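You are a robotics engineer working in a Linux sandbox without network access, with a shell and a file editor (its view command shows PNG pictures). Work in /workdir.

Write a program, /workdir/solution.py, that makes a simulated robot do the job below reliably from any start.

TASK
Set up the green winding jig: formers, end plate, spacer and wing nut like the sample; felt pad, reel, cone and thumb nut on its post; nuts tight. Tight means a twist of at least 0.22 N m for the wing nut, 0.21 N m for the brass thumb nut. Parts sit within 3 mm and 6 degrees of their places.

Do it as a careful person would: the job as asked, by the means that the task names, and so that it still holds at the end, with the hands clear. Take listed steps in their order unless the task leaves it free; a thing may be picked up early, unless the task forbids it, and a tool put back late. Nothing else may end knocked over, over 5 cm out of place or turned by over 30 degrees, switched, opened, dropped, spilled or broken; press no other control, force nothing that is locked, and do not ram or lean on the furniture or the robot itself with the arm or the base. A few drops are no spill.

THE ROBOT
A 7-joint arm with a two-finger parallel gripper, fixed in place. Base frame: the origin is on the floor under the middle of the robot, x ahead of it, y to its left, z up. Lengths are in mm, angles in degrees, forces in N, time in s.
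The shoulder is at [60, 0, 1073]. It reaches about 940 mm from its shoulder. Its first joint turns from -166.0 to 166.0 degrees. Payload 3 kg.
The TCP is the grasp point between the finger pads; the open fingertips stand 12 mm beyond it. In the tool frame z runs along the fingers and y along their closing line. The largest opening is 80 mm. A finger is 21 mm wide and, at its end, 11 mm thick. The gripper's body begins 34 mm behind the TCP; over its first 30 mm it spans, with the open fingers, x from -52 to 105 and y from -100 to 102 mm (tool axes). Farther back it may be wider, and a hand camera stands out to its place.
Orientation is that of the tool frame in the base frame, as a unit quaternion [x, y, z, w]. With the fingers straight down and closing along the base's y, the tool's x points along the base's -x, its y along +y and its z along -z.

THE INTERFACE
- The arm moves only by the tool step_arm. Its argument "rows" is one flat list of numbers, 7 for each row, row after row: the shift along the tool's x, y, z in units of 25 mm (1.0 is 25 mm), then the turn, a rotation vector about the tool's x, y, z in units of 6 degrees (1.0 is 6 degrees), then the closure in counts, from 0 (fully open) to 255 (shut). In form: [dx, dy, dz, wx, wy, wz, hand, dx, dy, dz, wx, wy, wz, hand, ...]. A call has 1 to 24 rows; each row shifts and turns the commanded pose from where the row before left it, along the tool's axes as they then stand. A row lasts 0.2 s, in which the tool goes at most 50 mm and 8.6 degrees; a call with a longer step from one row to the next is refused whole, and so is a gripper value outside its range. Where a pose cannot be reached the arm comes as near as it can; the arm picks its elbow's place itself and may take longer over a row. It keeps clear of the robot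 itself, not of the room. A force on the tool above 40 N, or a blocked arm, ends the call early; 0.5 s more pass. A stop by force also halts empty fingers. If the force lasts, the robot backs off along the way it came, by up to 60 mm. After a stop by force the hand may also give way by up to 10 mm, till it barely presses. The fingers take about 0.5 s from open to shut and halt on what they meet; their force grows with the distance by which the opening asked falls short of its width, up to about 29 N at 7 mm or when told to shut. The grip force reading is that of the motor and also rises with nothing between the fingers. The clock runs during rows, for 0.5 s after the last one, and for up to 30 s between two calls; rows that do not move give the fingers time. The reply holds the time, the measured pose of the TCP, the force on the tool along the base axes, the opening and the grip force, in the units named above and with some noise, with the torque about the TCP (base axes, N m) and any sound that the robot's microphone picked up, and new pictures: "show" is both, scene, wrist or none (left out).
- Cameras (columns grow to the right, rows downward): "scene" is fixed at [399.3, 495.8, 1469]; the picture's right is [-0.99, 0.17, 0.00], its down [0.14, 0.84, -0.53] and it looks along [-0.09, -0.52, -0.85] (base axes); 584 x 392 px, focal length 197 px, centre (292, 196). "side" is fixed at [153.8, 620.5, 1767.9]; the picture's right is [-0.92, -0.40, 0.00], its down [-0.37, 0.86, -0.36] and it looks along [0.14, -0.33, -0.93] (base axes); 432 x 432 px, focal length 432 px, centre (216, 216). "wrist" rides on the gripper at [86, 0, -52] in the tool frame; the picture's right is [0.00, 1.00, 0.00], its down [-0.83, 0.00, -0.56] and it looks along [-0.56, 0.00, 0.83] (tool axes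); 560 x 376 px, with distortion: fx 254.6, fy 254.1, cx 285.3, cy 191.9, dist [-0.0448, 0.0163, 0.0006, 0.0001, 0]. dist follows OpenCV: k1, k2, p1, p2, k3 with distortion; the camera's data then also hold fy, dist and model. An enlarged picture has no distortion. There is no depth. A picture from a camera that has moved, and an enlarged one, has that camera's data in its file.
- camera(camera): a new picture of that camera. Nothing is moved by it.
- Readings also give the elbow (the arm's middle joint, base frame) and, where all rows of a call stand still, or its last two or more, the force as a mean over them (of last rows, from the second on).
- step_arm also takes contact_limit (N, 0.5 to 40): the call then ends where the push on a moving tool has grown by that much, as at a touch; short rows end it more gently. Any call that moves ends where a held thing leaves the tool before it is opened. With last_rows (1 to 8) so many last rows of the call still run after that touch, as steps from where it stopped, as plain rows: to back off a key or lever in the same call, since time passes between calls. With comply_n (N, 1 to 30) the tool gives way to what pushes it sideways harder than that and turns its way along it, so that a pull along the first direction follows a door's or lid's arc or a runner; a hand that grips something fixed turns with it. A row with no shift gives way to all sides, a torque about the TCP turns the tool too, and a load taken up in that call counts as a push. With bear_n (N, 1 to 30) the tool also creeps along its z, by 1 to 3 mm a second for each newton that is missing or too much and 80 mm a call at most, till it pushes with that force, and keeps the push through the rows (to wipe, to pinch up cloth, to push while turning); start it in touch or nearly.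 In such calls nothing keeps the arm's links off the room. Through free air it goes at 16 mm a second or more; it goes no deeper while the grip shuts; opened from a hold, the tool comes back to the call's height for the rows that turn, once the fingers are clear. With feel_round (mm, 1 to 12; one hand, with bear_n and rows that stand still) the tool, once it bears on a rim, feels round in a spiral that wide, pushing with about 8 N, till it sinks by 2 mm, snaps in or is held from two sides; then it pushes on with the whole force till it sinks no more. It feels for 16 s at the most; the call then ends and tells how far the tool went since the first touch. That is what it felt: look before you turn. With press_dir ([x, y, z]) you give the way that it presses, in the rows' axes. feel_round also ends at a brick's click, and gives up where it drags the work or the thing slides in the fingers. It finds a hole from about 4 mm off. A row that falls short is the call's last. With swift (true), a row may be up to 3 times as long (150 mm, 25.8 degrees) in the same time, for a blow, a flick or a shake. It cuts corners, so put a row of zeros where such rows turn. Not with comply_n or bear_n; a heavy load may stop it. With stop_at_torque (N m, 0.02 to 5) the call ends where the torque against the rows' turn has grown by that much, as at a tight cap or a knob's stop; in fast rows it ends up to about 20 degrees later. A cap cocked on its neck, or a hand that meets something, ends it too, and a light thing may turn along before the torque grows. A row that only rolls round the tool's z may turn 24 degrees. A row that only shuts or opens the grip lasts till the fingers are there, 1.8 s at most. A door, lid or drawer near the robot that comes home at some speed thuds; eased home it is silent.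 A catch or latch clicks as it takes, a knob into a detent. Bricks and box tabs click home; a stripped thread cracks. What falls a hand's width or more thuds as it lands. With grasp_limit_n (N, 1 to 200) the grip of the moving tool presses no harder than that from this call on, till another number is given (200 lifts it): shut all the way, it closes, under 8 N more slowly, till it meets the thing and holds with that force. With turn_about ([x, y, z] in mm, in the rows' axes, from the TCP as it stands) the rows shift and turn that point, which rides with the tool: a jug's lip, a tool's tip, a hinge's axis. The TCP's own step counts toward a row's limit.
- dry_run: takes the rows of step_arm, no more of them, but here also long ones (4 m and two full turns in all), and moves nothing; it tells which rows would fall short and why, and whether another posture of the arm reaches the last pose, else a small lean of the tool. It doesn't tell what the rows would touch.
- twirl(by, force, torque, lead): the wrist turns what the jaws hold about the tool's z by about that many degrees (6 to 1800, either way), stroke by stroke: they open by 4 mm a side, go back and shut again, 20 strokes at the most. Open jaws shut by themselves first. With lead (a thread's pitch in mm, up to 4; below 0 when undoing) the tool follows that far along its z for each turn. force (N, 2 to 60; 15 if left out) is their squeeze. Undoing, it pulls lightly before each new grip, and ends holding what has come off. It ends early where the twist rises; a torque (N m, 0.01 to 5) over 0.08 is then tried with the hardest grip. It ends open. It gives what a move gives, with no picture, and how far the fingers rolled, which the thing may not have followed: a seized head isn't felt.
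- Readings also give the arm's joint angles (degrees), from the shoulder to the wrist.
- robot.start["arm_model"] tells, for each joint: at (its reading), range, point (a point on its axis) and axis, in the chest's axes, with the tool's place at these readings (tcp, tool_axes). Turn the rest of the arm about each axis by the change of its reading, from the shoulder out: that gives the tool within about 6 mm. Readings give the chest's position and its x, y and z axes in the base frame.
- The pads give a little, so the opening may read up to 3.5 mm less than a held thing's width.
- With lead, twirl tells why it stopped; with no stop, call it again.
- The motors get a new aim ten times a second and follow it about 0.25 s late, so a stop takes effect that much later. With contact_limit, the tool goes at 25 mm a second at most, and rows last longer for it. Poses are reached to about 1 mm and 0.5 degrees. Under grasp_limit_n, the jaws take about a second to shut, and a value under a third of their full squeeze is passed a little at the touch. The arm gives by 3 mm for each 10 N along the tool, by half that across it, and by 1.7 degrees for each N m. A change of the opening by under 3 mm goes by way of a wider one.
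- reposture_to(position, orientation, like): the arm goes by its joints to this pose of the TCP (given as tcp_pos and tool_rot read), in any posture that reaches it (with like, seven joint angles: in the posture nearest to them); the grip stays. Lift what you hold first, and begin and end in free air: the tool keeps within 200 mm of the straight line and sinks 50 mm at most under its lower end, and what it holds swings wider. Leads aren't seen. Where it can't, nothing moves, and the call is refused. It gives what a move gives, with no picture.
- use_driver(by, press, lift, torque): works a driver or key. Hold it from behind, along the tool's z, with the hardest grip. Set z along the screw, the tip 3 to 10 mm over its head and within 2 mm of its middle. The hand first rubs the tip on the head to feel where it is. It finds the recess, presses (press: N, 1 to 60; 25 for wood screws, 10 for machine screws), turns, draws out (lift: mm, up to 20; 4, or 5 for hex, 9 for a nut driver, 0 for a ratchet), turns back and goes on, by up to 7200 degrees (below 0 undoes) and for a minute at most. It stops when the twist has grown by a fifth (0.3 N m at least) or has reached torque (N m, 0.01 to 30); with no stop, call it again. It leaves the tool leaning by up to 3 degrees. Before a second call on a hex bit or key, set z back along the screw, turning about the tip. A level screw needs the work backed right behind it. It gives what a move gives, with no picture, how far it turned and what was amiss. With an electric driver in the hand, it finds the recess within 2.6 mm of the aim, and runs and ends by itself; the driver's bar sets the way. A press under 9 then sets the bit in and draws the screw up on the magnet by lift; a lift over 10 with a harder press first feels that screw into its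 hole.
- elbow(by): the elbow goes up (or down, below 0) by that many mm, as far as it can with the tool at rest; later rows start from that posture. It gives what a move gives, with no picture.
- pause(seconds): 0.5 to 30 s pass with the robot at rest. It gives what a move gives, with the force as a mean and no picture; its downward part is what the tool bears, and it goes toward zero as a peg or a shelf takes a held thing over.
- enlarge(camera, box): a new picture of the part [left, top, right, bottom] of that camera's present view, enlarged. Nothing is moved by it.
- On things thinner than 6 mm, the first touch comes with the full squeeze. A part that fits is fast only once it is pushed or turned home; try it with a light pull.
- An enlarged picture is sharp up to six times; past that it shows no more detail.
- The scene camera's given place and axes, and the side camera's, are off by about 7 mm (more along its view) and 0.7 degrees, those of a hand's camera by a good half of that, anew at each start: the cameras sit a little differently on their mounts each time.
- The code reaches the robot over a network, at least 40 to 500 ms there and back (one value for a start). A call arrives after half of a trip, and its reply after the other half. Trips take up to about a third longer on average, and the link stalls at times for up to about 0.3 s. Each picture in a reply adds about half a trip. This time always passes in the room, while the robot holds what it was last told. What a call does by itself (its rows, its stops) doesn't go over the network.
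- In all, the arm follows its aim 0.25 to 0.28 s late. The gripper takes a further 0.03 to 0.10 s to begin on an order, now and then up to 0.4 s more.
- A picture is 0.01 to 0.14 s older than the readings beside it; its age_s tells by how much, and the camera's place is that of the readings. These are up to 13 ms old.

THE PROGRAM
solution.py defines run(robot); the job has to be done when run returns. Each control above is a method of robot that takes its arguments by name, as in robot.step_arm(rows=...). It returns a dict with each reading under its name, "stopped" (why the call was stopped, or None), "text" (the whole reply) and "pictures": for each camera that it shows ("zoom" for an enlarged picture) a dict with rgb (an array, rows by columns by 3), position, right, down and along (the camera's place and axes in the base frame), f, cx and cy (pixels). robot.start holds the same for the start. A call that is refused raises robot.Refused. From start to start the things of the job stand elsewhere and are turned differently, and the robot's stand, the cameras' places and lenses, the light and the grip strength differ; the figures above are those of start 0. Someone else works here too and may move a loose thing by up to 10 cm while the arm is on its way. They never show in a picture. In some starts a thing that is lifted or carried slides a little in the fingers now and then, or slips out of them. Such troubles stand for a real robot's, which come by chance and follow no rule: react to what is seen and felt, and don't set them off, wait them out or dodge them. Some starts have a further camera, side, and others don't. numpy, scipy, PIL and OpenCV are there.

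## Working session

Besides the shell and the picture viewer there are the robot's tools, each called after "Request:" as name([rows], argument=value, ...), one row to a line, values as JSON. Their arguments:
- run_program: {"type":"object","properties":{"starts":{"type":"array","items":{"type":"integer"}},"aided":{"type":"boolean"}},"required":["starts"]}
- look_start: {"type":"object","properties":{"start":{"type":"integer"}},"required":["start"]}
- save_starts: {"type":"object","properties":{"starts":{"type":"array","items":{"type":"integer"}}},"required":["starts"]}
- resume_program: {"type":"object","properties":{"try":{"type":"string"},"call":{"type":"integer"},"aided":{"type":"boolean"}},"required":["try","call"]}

Start 0 reads:
clock: 0.0
tcp_pos: [469.9, 47.6, 1113.4]
tool_rot: [0.0, 1.0, 0.0, 0.0]
ft_force: [-0.6, 0.2, 0.6]
torque: [0.0, -0.05, 0.0]
width: 80.0
finger_force: 0.0
joint angles: [5.3, -25.4, 1.2, 138.3, 0.5, 67.1, 6.1]
elbow: [0.8, -4.9, 1391.9]
chest position: [-0.2, 0.0, 1072.9]
chest axes: [[1.0, 0.0, 0.0], [0.0, 1.0, 0.0], [0.0, 0.0, 1.0]]
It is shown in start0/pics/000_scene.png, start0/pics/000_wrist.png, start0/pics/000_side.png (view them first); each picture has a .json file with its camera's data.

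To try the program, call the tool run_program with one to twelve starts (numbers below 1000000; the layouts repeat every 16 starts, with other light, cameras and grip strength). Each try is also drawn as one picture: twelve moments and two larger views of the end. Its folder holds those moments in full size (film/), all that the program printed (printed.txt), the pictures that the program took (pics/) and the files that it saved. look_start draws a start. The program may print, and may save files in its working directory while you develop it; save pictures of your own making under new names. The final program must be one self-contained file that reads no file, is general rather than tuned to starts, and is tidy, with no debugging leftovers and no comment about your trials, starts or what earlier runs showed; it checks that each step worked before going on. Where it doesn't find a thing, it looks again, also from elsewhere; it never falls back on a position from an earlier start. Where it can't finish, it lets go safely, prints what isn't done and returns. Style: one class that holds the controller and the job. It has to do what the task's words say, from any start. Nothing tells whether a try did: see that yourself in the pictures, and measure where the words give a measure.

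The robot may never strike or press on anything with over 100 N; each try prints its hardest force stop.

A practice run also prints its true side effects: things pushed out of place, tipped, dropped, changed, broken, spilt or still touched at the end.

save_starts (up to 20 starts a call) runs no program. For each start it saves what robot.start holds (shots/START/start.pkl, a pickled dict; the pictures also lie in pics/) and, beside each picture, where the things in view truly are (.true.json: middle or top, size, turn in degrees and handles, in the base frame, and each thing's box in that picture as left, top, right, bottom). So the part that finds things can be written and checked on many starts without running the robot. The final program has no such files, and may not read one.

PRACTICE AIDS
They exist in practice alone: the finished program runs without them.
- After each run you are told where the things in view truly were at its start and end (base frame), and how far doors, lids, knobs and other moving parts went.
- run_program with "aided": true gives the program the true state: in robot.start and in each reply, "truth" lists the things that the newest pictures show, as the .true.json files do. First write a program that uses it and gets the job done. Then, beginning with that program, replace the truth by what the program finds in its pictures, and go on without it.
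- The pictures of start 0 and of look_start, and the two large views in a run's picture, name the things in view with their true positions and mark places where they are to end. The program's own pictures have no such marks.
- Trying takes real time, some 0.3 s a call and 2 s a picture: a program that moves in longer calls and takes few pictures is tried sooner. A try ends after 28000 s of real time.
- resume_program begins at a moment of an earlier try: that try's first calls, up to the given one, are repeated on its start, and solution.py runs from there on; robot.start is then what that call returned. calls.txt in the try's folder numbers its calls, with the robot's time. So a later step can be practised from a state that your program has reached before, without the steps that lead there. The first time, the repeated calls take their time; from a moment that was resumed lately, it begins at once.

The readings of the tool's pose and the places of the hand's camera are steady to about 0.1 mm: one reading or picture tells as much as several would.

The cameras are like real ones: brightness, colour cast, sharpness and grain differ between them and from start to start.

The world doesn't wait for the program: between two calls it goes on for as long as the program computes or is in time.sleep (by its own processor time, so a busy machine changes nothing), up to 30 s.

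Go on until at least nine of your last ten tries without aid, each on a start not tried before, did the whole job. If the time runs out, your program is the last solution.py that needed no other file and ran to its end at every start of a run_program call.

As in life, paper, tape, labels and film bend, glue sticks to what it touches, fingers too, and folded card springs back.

```bash
cd /workdir; ls -laR . | head -50; cat start0/pics/*.json; nproc; python3 -V; python3 -c "import cv2, scipy, numpy; print(cv2.__version__, scipy.__version__, numpy.__version__)"
```

```text
.:
total 16
drwxr-xr-x  4 agent agent 4096 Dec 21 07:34 .
drwxr-xr-x 22 root  root  4096 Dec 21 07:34 ..
drwxr-xr-x  2 agent agent 4096 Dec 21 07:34 pics
drwxr-xr-x  3 agent agent 4096 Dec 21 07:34 start0

./pics:
total 8
drwxr-xr-x 2 agent agent 4096 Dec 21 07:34 .
drwxr-xr-x 4 agent agent 4096 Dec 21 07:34 ..

./start0:
total 12
drwxr-xr-x 3 agent agent 4096 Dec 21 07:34 .
drwxr-xr-x 4 agent agent 4096 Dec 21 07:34 ..
drwxr-xr-x 2 agent agent 4096 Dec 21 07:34 pics

./start0/pics:
total 964
drwxr-xr-x 2 agent agent   4096 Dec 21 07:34 .
drwxr-xr-x 3 agent agent   4096 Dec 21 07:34 ..
-rw-r--r-- 1 agent agent    196 Jan  1  1970 000_scene.json
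-rw-r--r-- 1 agent agent 361287 Jan  1  1970 000_scene.png
-rw-r--r-- 1 agent agent    196 Jan  1  1970 000_side.json
-rw-r--r-- 1 agent agent 299721 Jan  1  1970 000_side.png
-rw-r--r-- 1 agent agent    271 Jan  1  1970 000_wrist.json
-rw-r--r-- 1 agent agent 297050 Jan  1  1970 000_wrist.png
{"position": [399.3, 495.8, 1469.0], "right": [-0.9862, 0.1654, 0.0], "down": [0.1406, 0.8385, -0.5265], "along": [-0.0871, -0.5193, -0.8502], "f": 197.4, "cx": 292.0, "cy": 196.0, "age_s": 0.036}{"position": [153.8, 620.5, 1767.9], "right": [-0.917, -0.3988, 0.0], "down": [-0.3725, 0.8567, -0.3569], "along": [0.1423, -0.3273, -0.9342], "f": 432.4, "cx": 216.0, "cy": 216.0, "age_s": 0.068}{"position": [383.9, 46.8, 1165.9], "right": [0.0005, 1.0, 0.0003], "down": [0.8269, -0.0006, 0.5624], "along": [0.5624, -0.0001, -0.8269], "f": 254.6, "cx": 285.3, "cy": 191.9, "fy": 254.1, "dist": [-0.0448, 0.0163, 0.0006, 0.0001, 0], "model": "radial", "age_s": 0.034}2
Python 3.13.15
4.12.0 1.16.1 2.3.5
```

View /workdir/start0/pics/000_scene.png

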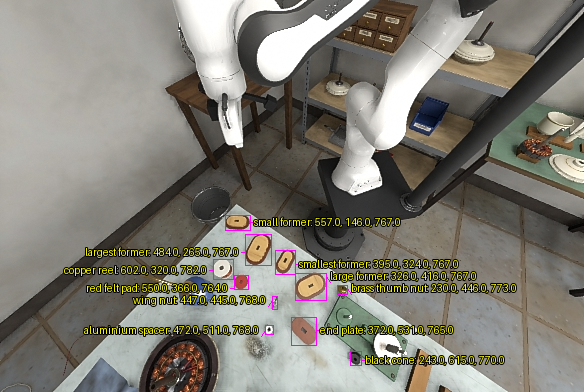

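View /workdir/start0/pics/000_wrist.png

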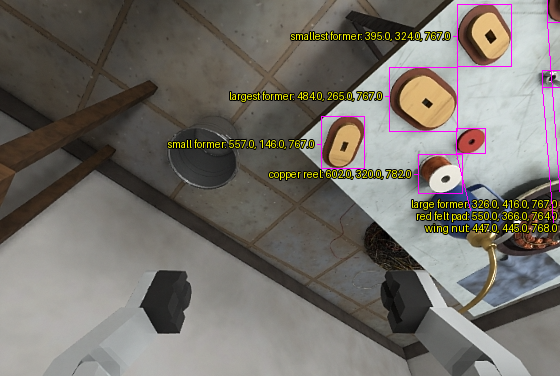

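View /workdir/start0/pics/000_side.png

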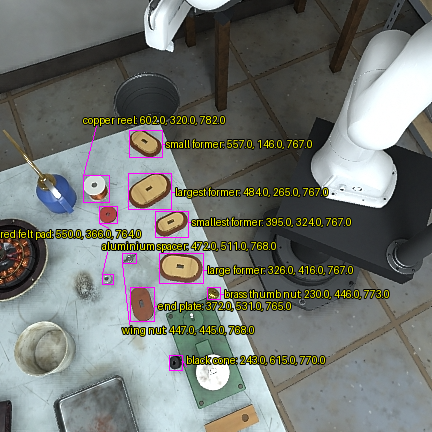

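Request:
save_starts(starts=[0,1,2,3,4,5,6,7,8,9,10,11,12,13,14,15])

```text
shots/0: start.pkl, pics/000_scene.true.json, pics/000_wrist.true.json, pics/000_side.true.json
shots/1: start.pkl, pics/000_scene.true.json, pics/000_wrist.true.json, pics/000_side.true.json
shots/2: start.pkl, pics/000_scene.true.json, pics/000_wrist.true.json, pics/000_side.true.json
shots/3: start.pkl, pics/000_scene.true.json, pics/000_wrist.true.json, pics/000_side.true.json
shots/4: start.pkl, pics/000_scene.true.json, pics/000_wrist.true.json, pics/000_side.true.json
shots/5: start.pkl, pics/000_scene.true.json, pics/000_wrist.true.json, pics/000_side.true.json
shots/6: start.pkl, pics/000_scene.true.json, pics/000_wrist.true.json, pics/000_side.true.json
shots/7: start.pkl, pics/000_scene.true.json, pics/000_wrist.true.json, pics/000_side.true.json
shots/8: start.pkl, pics/000_scene.true.json, pics/000_wrist.true.json, pics/000_side.true.json
shots/9: start.pkl, pics/000_scene.true.json, pics/000_wrist.true.json, pics/000_side.true.json
shots/10: start.pkl, pics/000_scene.true.json, pics/000_wrist.true.json, pics/000_side.true.json
shots/11: start.pkl, pics/000_scene.true.json, pics/000_wrist.true.json, pics/000_side.true.json
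shots/12: start.pkl, pics/000_scene.true.json, pics/000_wrist.true.json, pics/000_side.true.json
shots/13: start.pkl, pics/000_scene.true.json, pics/000_wrist.true.json, pics/000_side.true.json
shots/14: start.pkl, pics/000_scene.true.json, pics/000_wrist.true.json, pics/000_side.true.json
shots/15: start.pkl, pics/000_scene.true.json, pics/000_wrist.true.json, pics/000_side.true.json
```

Request:
look_start(start=1)

```text
clock: 0.0
tcp_pos: [387.3, 185.4, 1145.1]
tool_rot: [0.0, 1.0, -0.001, 0.0]
ft_force: [0.9, -0.4, 0.9]
torque: [0.01, -0.02, -0.03]
width: 80.0
finger_force: 0.1
joint angles: [27.1, -33.0, 2.0, 139.6, 1.1, 73.5, 28.5]
elbow: [-33.9, -44.3, 1384.0]
chest position: [0.1, 0.0, 1072.9]
chest axes: [[1.0, 0.0, 0.0], [0.0, 1.0, 0.0], [0.0, 0.0, 1.0]]
pictures: runs/002_start1/pics/000_scene.png, runs/002_start1/pics/000_wrist.png, runs/002_start1/pics/000_side.png
```

```bash
cd /workdir; ls shots/0 shots/0/pics; cat shots/0/pics/000_scene.true.json; echo; python3 -c "
import pickle
s=pickle.load(open('shots/0/start.pkl','rb'))
for k,v in s.items():
    if k=='pictures':
        for c,p in v.items(): print(c,{kk:(vv.shape if kk=='rgb' else vv) for kk,vv in p.items()})
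    else: print(k,v)
"
```

```text
shots/0:
pics
start.pkl

shots/0/pics:
000_scene.json
000_scene.png
000_scene.true.json
000_side.json
000_side.png
000_side.true.json
000_wrist.json
000_wrist.png
000_wrist.true.json
{"time_s": 0.0, "things": [{"name": "largest former", "centre": [484.0, 265.0, 767.0], "size": [76.0, 116.0, 15.0], "yaw": -32.0, "tilt": 0, "foot_top_z": [760.0, 775.0], "box": [245, 234, 271, 265]}, {"name": "large former", "centre": [326.0, 416.0, 767.0], "size": [68.0, 106.0, 15.0], "yaw": 106.0, "tilt": 0, "foot_top_z": [760.0, 775.0], "box": [295, 273, 326, 300]}, {"name": "small former", "centre": [557.0, 146.0, 767.0], "size": [60.0, 96.0, 15.0], "yaw": -103.0, "tilt": 0, "foot_top_z": [760.0, 775.0], "box": [225, 215, 250, 230]}, {"name": "smallest former", "centre": [395.0, 324.0, 767.0], "size": [52.0, 86.0, 15.0], "yaw": -39.0, "tilt": 0, "foot_top_z": [760.0, 775.0], "box": [275, 250, 295, 274]}, {"name": "end plate", "centre": [372.0, 531.0, 765.0], "size": [46.0, 80.0, 10.0], "yaw": -139.0, "tilt": 0, "foot_top_z": [760.0, 770.0], "box": [291, 317, 316, 345]}, {"name": "aluminium spacer", "centre": [472.0, 511.0, 768.0], "size": [22.0, 22.0, 16.0], "yaw": -56.0, "tilt": 0, "foot_top_z": [760.0, 776.0], "box": [265, 325, 273, 334]}, {"name": "red felt pad", "centre": [550.0, 366.0, 764.0], "size": [44.0, 44.0, 8.0], "yaw": -57.0, "tilt": 0, "foot_top_z": [760.0, 768.0], "box": [234, 275, 248, 289]}, {"name": "copper reel", "centre": [602.0, 320.0, 782.0], "size": [54.0, 54.0, 44.0], "yaw": -45.0, "tilt": 0, "foot_top_z": [760.0, 804.0], "box": [213, 259, 233, 279]}, {"name": "black cone", "centre": [243.0, 615.0, 770.0], "size": [28.0, 28.0, 16.0], "yaw": -157.0, "tilt": 37, "foot_top_z": [753.0, 786.0], "box": [350, 351, 361, 365]}, {"name":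 "wing nut", "centre": [447.0, 445.0, 768.0], "size": [37.0, 17.0, 17.0], "yaw": 58.0, "tilt": 0, "foot_top_z": [760.0, 777.0], "box": [272, 296, 277, 309]}, {"name": "brass thumb nut", "centre": [230.0, 446.0, 773.0], "size": [30.0, 30.0, 14.0], "yaw": 8.0, "tilt": 50, "foot_top_z": [753.0, 793.0], "box": [337, 285, 347, 294]}]}
stopped None
text clock: 0.0
tcp_pos: [469.9, 47.6, 1113.4]
tool_rot: [0.0, 1.0, 0.0, 0.0]
ft_force: [-0.6, 0.2, 0.6]
torque: [0.0, -0.05, 0.0]
width: 80.0
finger_force: 0.0
joint angles: [5.3, -25.4, 1.2, 138.3, 0.5, 67.1, 6.1]
elbow: [0.8, -4.9, 1391.9]
chest position: [-0.2, 0.0, 1072.9]
chest axes: [[1.0, 0.0, 0.0], [0.0, 1.0, 0.0], [0.0, 0.0, 1.0]]
clock 0.0
tcp_pos [469.9, 47.6, 1113.4]
tool_rot [0.0, 1.0, 0.0, 0.0]
ft_force [-0.6, 0.2, 0.6]
torque [0.0, -0.05, 0.0]
width 80.0
finger_force 0.0
joint angles [5.3, -25.4, 1.2, 138.3, 0.5, 67.1, 6.1]
elbow [0.8, -4.9, 1391.9]
chest position [-0.2, 0.0, 1072.9]
chest axes [[1.0, 0.0, 0.0], [0.0, 1.0, 0.0], [0.0, 0.0, 1.0]]
scene {'position': array([ 399.3,  495.8, 1469. ]), 'right': array([-0.9862,  0.1654,  0.    ]), 'down': array([ 0.1406,  0.8385, -0.5265]), 'along': array([-0.0871, -0.5193, -0.8502]), 'f': 197.4, 'cx': 292.0, 'cy': 196.0, 'age_s': 0.036, 'rgb': (392, 584, 3)}
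wrist {'position': array([ 383.9,   46.8, 1165.9]), 'right': array([5.e-04, 1.e+00, 3.e-04]), 'down': array([ 8.269e-01, -6.000e-04,  5.624e-01]), 'along': array([ 5.624e-01, -1.000e-04, -8.269e-01]), 'f': 254.6, 'cx': 285.3, 'cy': 191.9, 'fy': 254.1, 'dist': array([-0.0448,  0.0163,  0.0006,  0.0001,  0.    ]), 'model': 'radial', 'age_s': 0.034, 'rgb': (376, 560, 3)}
side {'position': array([ 153.8,  620.5, 1767.9]), 'right': array([-0.917 , -0.3988,  0.    ]), 'down': array([-0.3725,  0.8567, -0.3569]), 'along': array([ 0.1423, -0.3273, -0.9342]), 'f': 432.4, 'cx': 216.0, 'cy': 216.0, 'age_s': 0.068, 'rgb': (432, 432, 3)}
arm_model {'at': [5.3, -25.42, 1.17, 138.32, 0.54, 67.11, 6.14], 'range': [[-164.0, 164.0], [-99.0, 99.0], [-164.0, 164.0], [6.0, 174.0], [-164.0, 164.0], [-33.0, 179.0], [-209.0, 119.0]], 'point': [[60.0, 0.0, 0.0], [60.0, 0.0, 0.0], [-75.1, -12.5, 285.4], [-1.1, -4.0, 320.8], [382.5, 38.1, 247.4], [382.5, 38.1, 247.4], [469.9, 47.5, 140.4]], 'axis': [[0.0, 0.0, 1.0], [-0.0924, 0.9957, 0.0], [-0.4275, -0.0397, 0.9032], [-0.1107, 0.9938, -0.0087], [0.9159, 0.0986, -0.3891], [-0.107, 0.9943, 0.0], [-0.0003, 0.0, -1.0]], 'slides': [False, False, False, False, False, False, False], 'tcp': [469.9, 47.5, 40.4], 'tool_axes': [[-1.0, 0.0, 0.0003], [0.0, 1.0, 0.0], [-0.0003, 0.0, -1.0]]}
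```

View /workdir/runs/002_start1/pics/000_scene.png

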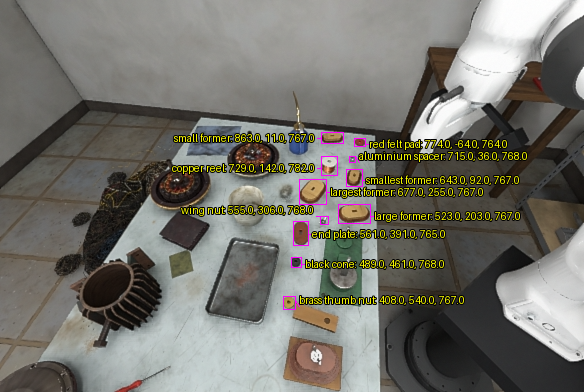

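View /workdir/runs/002_start1/pics/000_side.png

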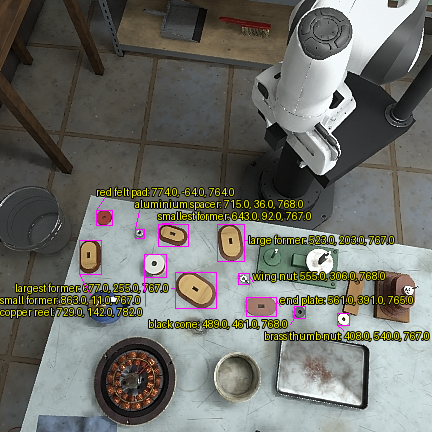

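```bash
cd /workdir; python3 -c "
import json,pickle,glob
for s in range(16):
    st=pickle.load(open(f'shots/{s}/start.pkl','rb'))
    print('==',s,st['tcp_pos'],st['tool_rot'],st['chest position'],[k for k in st['pictures']] if 'pictures' in st else st.keys(), st['arm_model']['point'][0])
    th={}
    for f in glob.glob(f'shots/{s}/pics/*.true.json'):
        for t in json.load(open(f))['things']: th[t['name']]=t
    for n,t in sorted(th.items()): print('  ',n,t['centre'],t['size'],t['yaw'],t['tilt'],t['foot_top_z'],{k:v for k,v in t.items() if k not in('name','centre','size','yaw','tilt','foot_top_z','box')})
"
```

```text
== 0 [469.9, 47.6, 1113.4] [0.0, 1.0, 0.0, 0.0] [-0.2, 0.0, 1072.9] ['scene', 'wrist', 'side'] [60.0, 0.0, 0.0]
   aluminium spacer [472.0, 511.0, 768.0] [22.0, 22.0, 16.0] -56.0 0 [760.0, 776.0] {}
   black cone [243.0, 615.0, 770.0] [28.0, 28.0, 16.0] -157.0 37 [753.0, 786.0] {}
   brass thumb nut [230.0, 446.0, 773.0] [30.0, 30.0, 14.0] 8.0 50 [753.0, 793.0] {}
   copper reel [602.0, 320.0, 782.0] [54.0, 54.0, 44.0] -45.0 0 [760.0, 804.0] {}
   end plate [372.0, 531.0, 765.0] [46.0, 80.0, 10.0] -139.0 0 [760.0, 770.0] {}
   large former [326.0, 416.0, 767.0] [68.0, 106.0, 15.0] 106.0 0 [760.0, 775.0] {}
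   largest former [484.0, 265.0, 767.0] [76.0, 116.0, 15.0] -32.0 0 [760.0, 775.0] {}
   red felt pad [550.0, 366.0, 764.0] [44.0, 44.0, 8.0] -57.0 0 [760.0, 768.0] {}
   small former [557.0, 146.0, 767.0] [60.0, 96.0, 15.0] -103.0 0 [760.0, 775.0] {}
   smallest former [395.0, 324.0, 767.0] [52.0, 86.0, 15.0] -39.0 0 [760.0, 775.0] {}
   wing nut [447.0, 445.0, 768.0] [37.0, 17.0, 17.0] 58.0 0 [760.0, 777.0] {}
== 1 [387.3, 185.4, 1145.1] [0.0, 1.0, -0.001, 0.0] [0.1, 0.0, 1072.9] ['scene', 'wrist', 'side'] [60.0, 0.0, 0.0]
   aluminium spacer [715.0, 36.0, 768.0] [22.0, 22.0, 16.0] -93.0 0 [760.0, 776.0] {}
   black cone [489.0, 461.0, 768.0] [28.0, 28.0, 16.0] 13.0 0 [760.0, 776.0] {}
   brass thumb nut [408.0, 540.0, 767.0] [30.0, 30.0, 14.0] 96.0 0 [760.0, 774.0] {}
   copper reel [729.0, 142.0, 782.0] [54.0, 54.0, 44.0] -55.0 0 [760.0, 804.0] {}
   end plate [561.0, 391.0, 765.0] [46.0, 80.0, 10.0] 55.0 0 [760.0, 770.0] {}
   large former [523.0, 203.0, 767.0] [68.0, 106.0, 15.0] 152.0 0 [760.0, 775.0] {}
   largest former [677.0, 255.0, 767.0] [76.0, 116.0, 15.0] 21.0 0 [760.0, 775.0] {}
   red felt pad [774.0, -64.0, 764.0] [44.0, 44.0, 8.0] -4.0 0 [760.0, 768.0] {}
   small former [863.0, 11.0, 767.0] [60.0, 96.0, 15.0] -29.0 0 [760.0, 775.0] {}
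   smallest former [643.0, 92.0, 767.0] [52.0, 86.0, 15.0] -144.0 0 [760.0, 775.0] {}
   wing nut [555.0, 306.0, 768.0] [37.0, 17.0, 17.0] 103.0 0 [760.0, 777.0] {}
== 2 [419.3, -190.4, 1095.8] [0.0, 1.0, 0.0, 0.0] [-0.2, -0.1, 1073.1] ['scene', 'wrist', 'side'] [60.0, 0.0, 0.0]
   aluminium spacer [697.0, -98.0, 768.0] [22.0, 22.0, 16.0] 125.0 0 [760.0, 776.0] {}
   black cone [844.0, 62.0, 773.0] [28.0, 28.0, 16.0] 53.0 90 [756.0, 790.0] {}
   brass thumb nut [768.0, 186.0, 767.0] [30.0, 30.0, 14.0] -114.0 0 [760.0, 774.0] {}
   copper reel [792.0, -415.0, 782.0] [54.0, 54.0, 44.0] -82.0 0 [760.0, 804.0] {}
   end plate [807.0, 101.0, 765.0] [46.0, 80.0, 10.0] -162.0 0 [760.0, 770.0] {}
   large former [825.0, -70.0, 767.0] [68.0, 106.0, 15.0] -59.0 0 [760.0, 775.0] {}
   largest former [701.0, -307.0, 767.0] [76.0, 116.0, 15.0] -93.0 0 [760.0, 775.0] {}
   red felt pad [773.0, -495.0, 764.0] [44.0, 44.0, 8.0] -141.0 0 [760.0, 768.0] {}
   small former [692.0, -468.0, 767.0] [60.0, 96.0, 15.0] 180.0 0 [760.0, 775.0] {}
   smallest former [689.0, -166.0, 767.0] [52.0, 86.0, 15.0] 83.0 0 [760.0, 775.0] {}
   wing nut [799.0, -221.0, 768.0] [37.0, 17.0, 17.0] 49.0 0 [760.0, 777.0] {}
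== 3 [432.4, 219.6, 1066.4] [0.0, 1.0, 0.0, 0.0] [0.1, -0.0, 1072.8] ['scene', 'wrist', 'side'] [60.0, 0.0, 0.0]
   aluminium spacer [742.0, 352.0, 768.0] [22.0, 22.0, 16.0] -94.0 0 [760.0, 776.0] {}
   black cone [315.0, 477.0, 768.0] [28.0, 28.0, 16.0] -154.0 0 [760.0, 776.0] {}
   brass thumb nut [560.0, 390.0, 767.0] [30.0, 30.0, 14.0] -43.0 0 [760.0, 774.0] {}
   copper reel [871.0, 158.0, 782.0] [54.0, 54.0, 44.0] -55.0 0 [760.0, 804.0] {}
   end plate [646.0, 437.0, 765.0] [46.0, 80.0, 10.0] 63.0 0 [760.0, 770.0] {}
   large former [581.0, 302.0, 767.0] [68.0, 106.0, 15.0] -44.0 0 [760.0, 775.0] {}
   largest former [727.0, 157.0, 767.0] [76.0, 116.0, 15.0] -50.0 0 [760.0, 775.0] {}
   red felt pad [797.0, 231.0, 764.0] [44.0, 44.0, 8.0] -55.0 0 [760.0, 768.0] {}
   small former [806.0, 57.0, 767.0] [60.0, 96.0, 15.0] 125.0 0 [760.0, 775.0] {}
   smallest former [687.0, 251.0, 767.0] [52.0, 86.0, 15.0] -31.0 0 [760.0, 775.0] {}
   wing nut [541.0, 499.0, 768.0] [37.0, 17.0, 17.0] 135.0 0 [760.0, 777.0] {}
== 4 [402.8, 273.4, 1151.8] [0.0, 1.0, 0.0, 0.0] [-0.1, -0.0, 1073.1] ['scene', 'wrist', 'side'] [60.0, 0.0, 0.0]
   aluminium spacer [122.0, 390.0, 768.0] [22.0, 22.0, 16.0] 160.0 0 [760.0, 776.0] {}
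   black cone [43.0, 686.0, 768.0] [28.0, 28.0, 16.0] 64.0 0 [760.0, 776.0] {}
   brass thumb nut [149.0, 479.0, 775.0] [30.0, 30.0, 14.0] -114.0 90 [758.0, 791.0] {}
   copper reel [455.0, 152.0, 782.0] [54.0, 54.0, 44.0] 114.0 0 [760.0, 804.0] {}
   end plate [394.0, 429.0, 765.0] [46.0, 80.0, 10.0] -46.0 0 [760.0, 770.0] {}
   large former [200.0, 454.0, 767.0] [68.0, 106.0, 15.0] -116.0 0 [760.0, 775.0] {}
   largest former [301.0, 535.0, 767.0] [76.0, 116.0, 15.0] 57.0 0 [760.0, 775.0] {}
   oil can [562.0, 364.0, 853.0] [186.0, 78.0, 186.0] 155.0 0 [760.0, 946.0] {'handles': [[480.0, 403.0, 819.0]]}
   red felt pad [486.0, 261.0, 764.0] [44.0, 44.0, 8.0] 5.0 0 [760.0, 768.0] {}
   small former [366.0, 240.0, 767.0] [60.0, 96.0, 15.0] -55.0 0 [760.0, 775.0] {}
   smallest former [287.0, 330.0, 767.0] [52.0, 86.0, 15.0] -54.0 0 [760.0, 775.0] {}
   wing nut [215.0, 609.0, 768.0] [37.0, 17.0, 17.0] 125.0 0 [760.0, 777.0] {}
== 5 [442.6, -22.5, 1117.3] [0.0, 1.0, 0.0, 0.0] [0.1, -0.2, 1073.0] ['scene', 'wrist', 'side'] [60.0, 0.0, 0.0]
   aluminium spacer [390.0, 440.0, 768.0] [22.0, 22.0, 16.0] -66.0 0 [760.0, 776.0] {}
   black cone [330.0, 491.0, 768.0] [28.0, 28.0, 16.0] -37.0 0 [760.0, 776.0] {}
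   brass thumb nut [460.0, 366.0, 767.0] [30.0, 30.0, 14.0] 74.0 0 [760.0, 774.0] {}
   copper reel [620.0, 237.0, 782.0] [54.0, 54.0, 44.0] -132.0 0 [760.0, 804.0] {}
   end plate [548.0, 325.0, 765.0] [46.0, 80.0, 10.0] 67.0 0 [760.0, 770.0] {}
   large former [381.0, 220.0, 767.0] [68.0, 106.0, 15.0] -84.0 0 [760.0, 775.0] {}
   largest former [580.0, 119.0, 767.0] [76.0, 116.0, 15.0] -44.0 0 [760.0, 775.0] {}
   red felt pad [745.0, 35.0, 764.0] [44.0, 44.0, 8.0] -80.0 0 [760.0, 768.0] {}
   small former [628.0, -7.0, 767.0] [60.0, 96.0, 15.0] -16.0 0 [760.0, 775.0] {}
   smallest former [487.0, 154.0, 767.0] [52.0, 86.0, 15.0] -51.0 0 [760.0, 775.0] {}
   wing nut [381.0, 528.0, 768.0] [37.0, 17.0, 17.0] 49.0 0 [760.0, 777.0] {}
== 6 [403.4, 269.8, 1073.3] [0.0, 1.0, 0.0, 0.0] [0.1, 0.0, 1073.1] ['scene', 'wrist', 'side'] [60.0, 0.0, 0.0]
   aluminium spacer [493.0, 214.0, 768.0] [22.0, 22.0, 16.0] 109.0 0 [760.0, 776.0] {}
   black cone [396.0, 520.0, 768.0] [28.0, 28.0, 16.0] -62.0 0 [760.0, 776.0] {}
   brass thumb nut [330.0, 533.0, 767.0] [30.0, 30.0, 14.0] 27.0 0 [760.0, 774.0] {}
   copper reel [709.0, 214.0, 782.0] [54.0, 54.0, 44.0] -45.0 0 [760.0, 804.0] {}
   end plate [507.0, 374.0, 765.0] [46.0, 80.0, 10.0] 116.0 0 [760.0, 770.0] {}
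   large former [408.0, 293.0, 767.0] [68.0, 106.0, 15.0] -41.0 0 [760.0, 775.0] {}
   largest former [586.0, 184.0, 767.0] [76.0, 116.0, 15.0] -48.0 0 [760.0, 775.0] {}
   red felt pad [659.0, 256.0, 764.0] [44.0, 44.0, 8.0] -46.0 0 [760.0, 768.0] {}
   small former [660.0, 94.0, 767.0] [60.0, 96.0, 15.0] 170.0 0 [760.0, 775.0] {}
   smallest former [553.0, 299.0, 767.0] [52.0, 86.0, 15.0] -34.0 0 [760.0, 775.0] {}
   wing nut [454.0, 477.0, 768.0] [37.0, 17.0, 17.0] -158.0 0 [760.0, 777.0] {}
== 7 [522.4, -113.4, 1165.0] [0.0, 1.0, 0.0, 0.0] [0.1, 0.2, 1073.2] ['scene', 'wrist', 'side'] [60.0, 0.0, 0.0]
   aluminium spacer [288.0, -613.0, 768.0] [22.0, 22.0, 16.0] 13.0 0 [760.0, 776.0] {}
   black cone [447.0, -526.0, 768.0] [28.0, 28.0, 16.0] 74.0 0 [760.0, 776.0] {}
   brass thumb nut [571.0, -363.0, 767.0] [30.0, 30.0, 14.0] 144.0 0 [760.0, 774.0] {}
   cone holder [608.0, -226.0, 768.0] [110.0, 36.0, 16.0] -45.0 0 [760.0, 776.0] {}
   copper reel [202.0, -770.0, 782.0] [54.0, 54.0, 44.0] -140.0 0 [760.0, 804.0] {}
   end plate [553.0, -447.0, 765.0] [46.0, 80.0, 10.0] 57.0 0 [760.0, 770.0] {}
   large former [367.0, -426.0, 767.0] [68.0, 106.0, 15.0] -96.0 0 [760.0, 775.0] {}
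   largest former [181.0, -638.0, 767.0] [76.0, 116.0, 15.0] -128.0 0 [760.0, 775.0] {}
   red felt pad [392.0, -631.0, 764.0] [44.0, 44.0, 8.0] -63.0 0 [760.0, 768.0] {}
   sample former set [711.0, -195.0, 823.0] [84.0, 124.0, 127.0] -135.0 0 [760.0, 887.0] {}
   small former [98.0, -708.0, 767.0] [60.0, 96.0, 15.0] 70.0 0 [760.0, 775.0] {}
   smallest former [237.0, -538.0, 767.0] [52.0, 86.0, 15.0] 132.0 0 [760.0, 775.0] {}
   wing nut [337.0, -678.0, 768.0] [37.0, 17.0, 17.0] -3.0 0 [760.0, 777.0] {}
== 8 [479.4, 265.7, 1096.3] [0.0, 1.0, 0.0, 0.0] [-0.2, -0.0, 1073.1] ['scene', 'wrist', 'side'] [60.0, 0.0, 0.0]
   aluminium spacer [694.0, 118.0, 768.0] [22.0, 22.0, 16.0] 163.0 0 [760.0, 776.0] {}
   black cone [495.0, 532.0, 768.0] [28.0, 28.0, 16.0] -54.0 0 [760.0, 776.0] {}
   brass thumb nut [540.0, 489.0, 767.0] [30.0, 30.0, 14.0] 36.0 0 [760.0, 774.0] {}
   copper reel [784.0, 171.0, 782.0] [54.0, 54.0, 44.0] 19.0 0 [760.0, 804.0] {}
   end plate [631.0, 388.0, 765.0] [46.0, 80.0, 10.0] 41.0 0 [760.0, 770.0] {}
   large former [506.0, 325.0, 767.0] [68.0, 106.0, 15.0] -58.0 0 [760.0, 775.0] {}
   largest former [647.0, 184.0, 767.0] [76.0, 116.0, 15.0] -48.0 0 [760.0, 775.0] {}
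   red felt pad [690.0, 299.0, 764.0] [44.0, 44.0, 8.0] -39.0 0 [760.0, 768.0] {}
   small former [733.0, 39.0, 767.0] [60.0, 96.0, 15.0] 46.0 0 [760.0, 775.0] {}
   smallest former [581.0, 256.0, 767.0] [52.0, 86.0, 15.0] -45.0 0 [760.0, 775.0] {}
   wing nut [538.0, 189.0, 768.0] [37.0, 17.0, 17.0] -79.0 0 [760.0, 777.0] {}
== 9 [437.8, 295.5, 1067.8] [0.0, 1.0, 0.0, 0.0] [-0.0, 0.0, 1072.7] ['scene', 'wrist', 'side'] [60.0, 0.0, 0.0]
   aluminium spacer [519.0, 541.0, 768.0] [22.0, 22.0, 16.0] -152.0 0 [760.0, 776.0] {}
   black cone [469.0, 594.0, 768.0] [28.0, 28.0, 16.0] 177.0 0 [760.0, 776.0] {}
   brass thumb nut [415.0, 396.0, 770.0] [30.0, 30.0, 14.0] -114.0 26 [755.0, 784.0] {}
   cone holder [368.0, 537.0, 768.0] [110.0, 36.0, 16.0] 45.0 0 [760.0, 776.0] {}
   copper reel [629.0, 373.0, 782.0] [54.0, 54.0, 44.0] 145.0 0 [760.0, 804.0] {}
   end plate [587.0, 499.0, 765.0] [46.0, 80.0, 10.0] -137.0 0 [760.0, 770.0] {}
   large former [567.0, 245.0, 767.0] [68.0, 106.0, 15.0] -123.0 0 [760.0, 775.0] {}
   largest former [745.0, 142.0, 767.0] [76.0, 116.0, 15.0] -45.0 0 [760.0, 775.0] {}
   red felt pad [837.0, 286.0, 764.0] [44.0, 44.0, 8.0] 97.0 0 [760.0, 768.0] {}
   small former [828.0, 40.0, 767.0] [60.0, 96.0, 15.0] -5.0 0 [760.0, 775.0] {}
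   smallest former [694.0, 289.0, 767.0] [52.0, 86.0, 15.0] -59.0 0 [760.0, 775.0] {}
   wing nut [874.0, 145.0, 768.0] [37.0, 17.0, 17.0] 172.0 0 [760.0, 777.0] {}
== 10 [286.5, 433.5, 1166.7] [0.0, 1.0, 0.0, 0.0] [0.0, 0.1, 1073.0] ['scene', 'wrist', 'side'] [60.0, 0.0, 0.0]
   aluminium spacer [474.0, 598.0, 768.0] [22.0, 22.0, 16.0] -136.0 0 [760.0, 776.0] {}
   black cone [327.0, 704.0, 768.0] [28.0, 28.0, 16.0] -135.0 0 [760.0, 776.0] {}
   brass thumb nut [473.0, 630.0, 767.0] [30.0, 30.0, 14.0] -24.0 0 [760.0, 774.0] {}
   copper reel [826.0, 226.0, 782.0] [54.0, 54.0, 44.0] 138.0 0 [760.0, 804.0] {}
   end plate [541.0, 561.0, 765.0] [46.0, 80.0, 10.0] 142.0 0 [760.0, 770.0] {}
   large former [515.0, 374.0, 767.0] [68.0, 106.0, 15.0] 119.0 0 [760.0, 775.0] {}
   largest former [615.0, 286.0, 767.0] [76.0, 116.0, 15.0] -44.0 0 [760.0, 775.0] {}
   red felt pad [689.0, 361.0, 764.0] [44.0, 44.0, 8.0] -73.0 0 [760.0, 768.0] {}
   small former [737.0, 136.0, 767.0] [60.0, 96.0, 15.0] 4.0 0 [760.0, 775.0] {}
   smallest former [595.0, 486.0, 767.0] [52.0, 86.0, 15.0] -47.0 0 [760.0, 775.0] {}
   wing nut [634.0, 208.0, 768.0] [37.0, 17.0, 17.0] 27.0 0 [760.0, 777.0] {}
== 11 [37.3, 463.3, 1131.8] [0.0, 1.0, 0.0, 0.0] [0.1, 0.0, 1073.0] ['scene', 'wrist', 'side'] [60.0, 0.0, 0.0]
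   aluminium spacer [187.0, 624.0, 768.0] [22.0, 22.0, 16.0] -146.0 0 [760.0, 776.0] {}
   black cone [279.0, 536.0, 768.0] [28.0, 28.0, 16.0] -20.0 0 [760.0, 776.0] {}
   brass thumb nut [133.0, 651.0, 767.0] [30.0, 30.0, 14.0] -80.0 0 [760.0, 774.0] {}
   cone holder [14.0, 608.0, 768.0] [110.0, 36.0, 16.0] 45.0 0 [760.0, 776.0] {}
   copper reel [427.0, 369.0, 782.0] [54.0, 54.0, 44.0] -113.0 0 [760.0, 804.0] {}
   end plate [337.0, 461.0, 765.0] [46.0, 80.0, 10.0] -132.0 0 [760.0, 770.0] {}
   large former [259.0, 356.0, 767.0] [68.0, 106.0, 15.0] -125.0 0 [760.0, 775.0] {}
   largest former [403.0, 199.0, 767.0] [76.0, 116.0, 15.0] -38.0 0 [760.0, 775.0] {}
   red felt pad [555.0, 164.0, 764.0] [44.0, 44.0, 8.0] 22.0 0 [760.0, 768.0] {}
   sample former set [-18.0, 711.0, 823.0] [84.0, 124.0, 127.0] -45.0 0 [760.0, 887.0] {}
   small former [491.0, 98.0, 767.0] [60.0, 96.0, 15.0] 27.0 0 [760.0, 775.0] {}
   smallest former [352.0, 289.0, 767.0] [52.0, 86.0, 15.0] -43.0 0 [760.0, 775.0] {}
   wing nut [503.0, 248.0, 768.0] [37.0, 17.0, 17.0] 93.0 0 [760.0, 777.0] {}
== 12 [410.5, 258.6, 1142.4] [0.0, 1.0, 0.0, 0.0] [-0.2, 0.1, 1072.8] ['scene', 'wrist', 'side'] [60.0, 0.0, 0.0]
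   aluminium spacer [185.0, 662.0, 768.0] [22.0, 22.0, 16.0] -155.0 0 [760.0, 776.0] {}
   black cone [140.0, 515.0, 768.0] [28.0, 28.0, 16.0] 124.0 0 [760.0, 776.0] {}
   brass thumb nut [80.0, 692.0, 767.0] [30.0, 30.0, 14.0] 51.0 0 [760.0, 774.0] {}
   copper reel [602.0, 535.0, 782.0] [54.0, 54.0, 44.0] 12.0 0 [760.0, 804.0] {}
   end plate [199.0, 743.0, 765.0] [46.0, 80.0, 10.0] 175.0 0 [760.0, 770.0] {}
   large former [316.0, 739.0, 767.0] [68.0, 106.0, 15.0] -48.0 0 [760.0, 775.0] {}
   largest former [427.0, 576.0, 767.0] [76.0, 116.0, 15.0] -4.0 0 [760.0, 775.0] {}
   red felt pad [445.0, 691.0, 764.0] [44.0, 44.0, 8.0] 119.0 0 [760.0, 768.0] {}
   small former [532.0, 659.0, 767.0] [60.0, 96.0, 15.0] -3.0 0 [760.0, 775.0] {}
   smallest former [306.0, 577.0, 767.0] [52.0, 86.0, 15.0] -6.0 0 [760.0, 775.0] {}
   wing nut [523.0, 532.0, 768.0] [37.0, 17.0, 17.0] 132.0 0 [760.0, 777.0] {}
== 13 [318.3, 444.1, 1169.5] [0.0, 1.0, 0.0, 0.0] [-0.0, -0.1, 1073.2] ['scene', 'wrist', 'side'] [60.0, 0.0, 0.0]
   aluminium spacer [315.0, 256.0, 768.0] [22.0, 22.0, 16.0] 38.0 0 [760.0, 776.0] {}
   black cone [350.0, 527.0, 768.0] [28.0, 28.0, 16.0] 57.0 0 [760.0, 776.0] {}
   brass thumb nut [91.0, 525.0, 767.0] [30.0, 30.0, 14.0] 105.0 0 [760.0, 774.0] {}
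   cone holder [191.0, 502.0, 768.0] [110.0, 36.0, 16.0] 45.0 0 [760.0, 776.0] {}
   copper reel [556.0, 334.0, 782.0] [54.0, 54.0, 44.0] -138.0 0 [760.0, 804.0] {}
   end plate [448.0, 420.0, 765.0] [46.0, 80.0, 10.0] 9.0 0 [760.0, 770.0] {}
   large former [429.0, 237.0, 767.0] [68.0, 106.0, 15.0] 104.0 0 [760.0, 775.0] {}
   largest former [599.0, 107.0, 767.0] [76.0, 116.0, 15.0] -51.0 0 [760.0, 775.0] {}
   red felt pad [652.0, 199.0, 764.0] [44.0, 44.0, 8.0] -45.0 0 [760.0, 768.0] {}
   sample former set [159.0, 605.0, 823.0] [84.0, 124.0, 127.0] -45.0 0 [760.0, 887.0] {}
   small former [665.0, 29.0, 767.0] [60.0, 96.0, 15.0] -58.0 0 [760.0, 775.0] {}
   smallest former [566.0, 217.0, 767.0] [52.0, 86.0, 15.0] -50.0 0 [760.0, 775.0] {}
   wing nut [522.0, 148.0, 768.0] [37.0, 17.0, 17.0] 157.0 0 [760.0, 777.0] {}
== 14 [159.5, -422.1, 1125.6] [0.0, 1.0, 0.0, 0.0] [0.1, -0.0, 1073.1] ['scene', 'wrist', 'side'] [60.0, 0.0, 0.0]
   aluminium spacer [268.0, -553.0, 768.0] [22.0, 22.0, 16.0] -53.0 0 [760.0, 776.0] {}
   black cone [468.0, -328.0, 768.0] [28.0, 28.0, 16.0] -38.0 0 [760.0, 776.0] {}
   brass thumb nut [650.0, -437.0, 777.0] [30.0, 30.0, 14.0] -128.0 0 [770.0, 784.0] {}
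   copper reel [299.0, -762.0, 782.0] [54.0, 54.0, 44.0] -134.0 0 [760.0, 804.0] {}
   end plate [626.0, -440.0, 765.0] [46.0, 80.0, 10.0] 68.0 0 [760.0, 770.0] {}
   large former [418.0, -483.0, 767.0] [68.0, 106.0, 15.0] 103.0 0 [760.0, 775.0] {}
   largest former [239.0, -636.0, 767.0] [76.0, 116.0, 15.0] -134.0 0 [760.0, 775.0] {}
   red felt pad [530.0, -518.0, 764.0] [44.0, 44.0, 8.0] 5.0 0 [760.0, 768.0] {}
   small former [154.0, -716.0, 767.0] [60.0, 96.0, 15.0] -89.0 0 [760.0, 775.0] {}
   smallest former [355.0, -575.0, 767.0] [52.0, 86.0, 15.0] -132.0 0 [760.0, 775.0] {}
   wing nut [459.0, -596.0, 768.0] [37.0, 17.0, 17.0] 88.0 0 [760.0, 777.0] {}
== 15 [412.7, -258.5, 1150.8] [0.0, 1.0, 0.0, 0.0] [0.1, 0.1, 1072.9] ['scene', 'wrist', 'side'] [60.0, 0.0, 0.0]
   aluminium spacer [726.0, 152.0, 768.0] [22.0, 22.0, 16.0] 101.0 0 [760.0, 776.0] {}
   black cone [588.0, 151.0, 780.0] [28.0, 28.0, 16.0] 6.0 0 [772.0, 788.0] {}
   brass thumb nut [681.0, 230.0, 772.0] [30.0, 30.0, 14.0] 126.0 45 [753.0, 791.0] {}
   copper reel [727.0, -360.0, 782.0] [54.0, 54.0, 44.0] -91.0 0 [760.0, 804.0] {}
   end plate [787.0, -25.0, 765.0] [46.0, 80.0, 10.0] -61.0 0 [760.0, 770.0] {}
   large former [569.0, -76.0, 767.0] [68.0, 106.0, 15.0] -17.0 0 [760.0, 775.0] {}
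   largest former [620.0, -293.0, 767.0] [76.0, 116.0, 15.0] -96.0 0 [760.0, 775.0] {}
   red felt pad [588.0, -430.0, 764.0] [44.0, 44.0, 8.0] 3.0 0 [760.0, 768.0] {}
   small former [782.0, -142.0, 767.0] [60.0, 96.0, 15.0] -133.0 0 [760.0, 775.0] {}
   smallest former [632.0, -198.0, 767.0] [52.0, 86.0, 15.0] -91.0 0 [760.0, 775.0] {}
   wing nut [725.0, -461.0, 768.0] [37.0, 17.0, 17.0] -159.0 0 [760.0, 777.0] {}
```

```bash
cd /workdir; mkdir -p tmp; python3 -c "
import pickle,cv2,numpy as np
for g in range(4):
  ims=[]
  for s in range(g*4,g*4+4):
    st=pickle.load(open(f'shots/{s}/start.pkl','rb'))
    im=cv2.resize(st['side']['rgb'] if 'side' in st else st['pictures']['side']['rgb'],None,fx=1.8,fy=1.8,interpolation=cv2.INTER_CUBIC)
    cv2.putText(im,str(s),(10,30),0,1,(255,255,0),2)
    ims.append(im)
  cv2.imwrite(f'tmp/side{g}.png',np.vstack([np.hstack(ims[:2]),np.hstack(ims[2:])])[:,:,::-1])
"; python3 -c "
import pickle
s=pickle.load(open('shots/0/start.pkl','rb'));print(s.keys())"
```

```text
dict_keys(['stopped', 'text', 'clock', 'tcp_pos', 'tool_rot', 'ft_force', 'torque', 'width', 'finger_force', 'joint angles', 'elbow', 'chest position', 'chest axes', 'pictures', 'arm_model'])
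```

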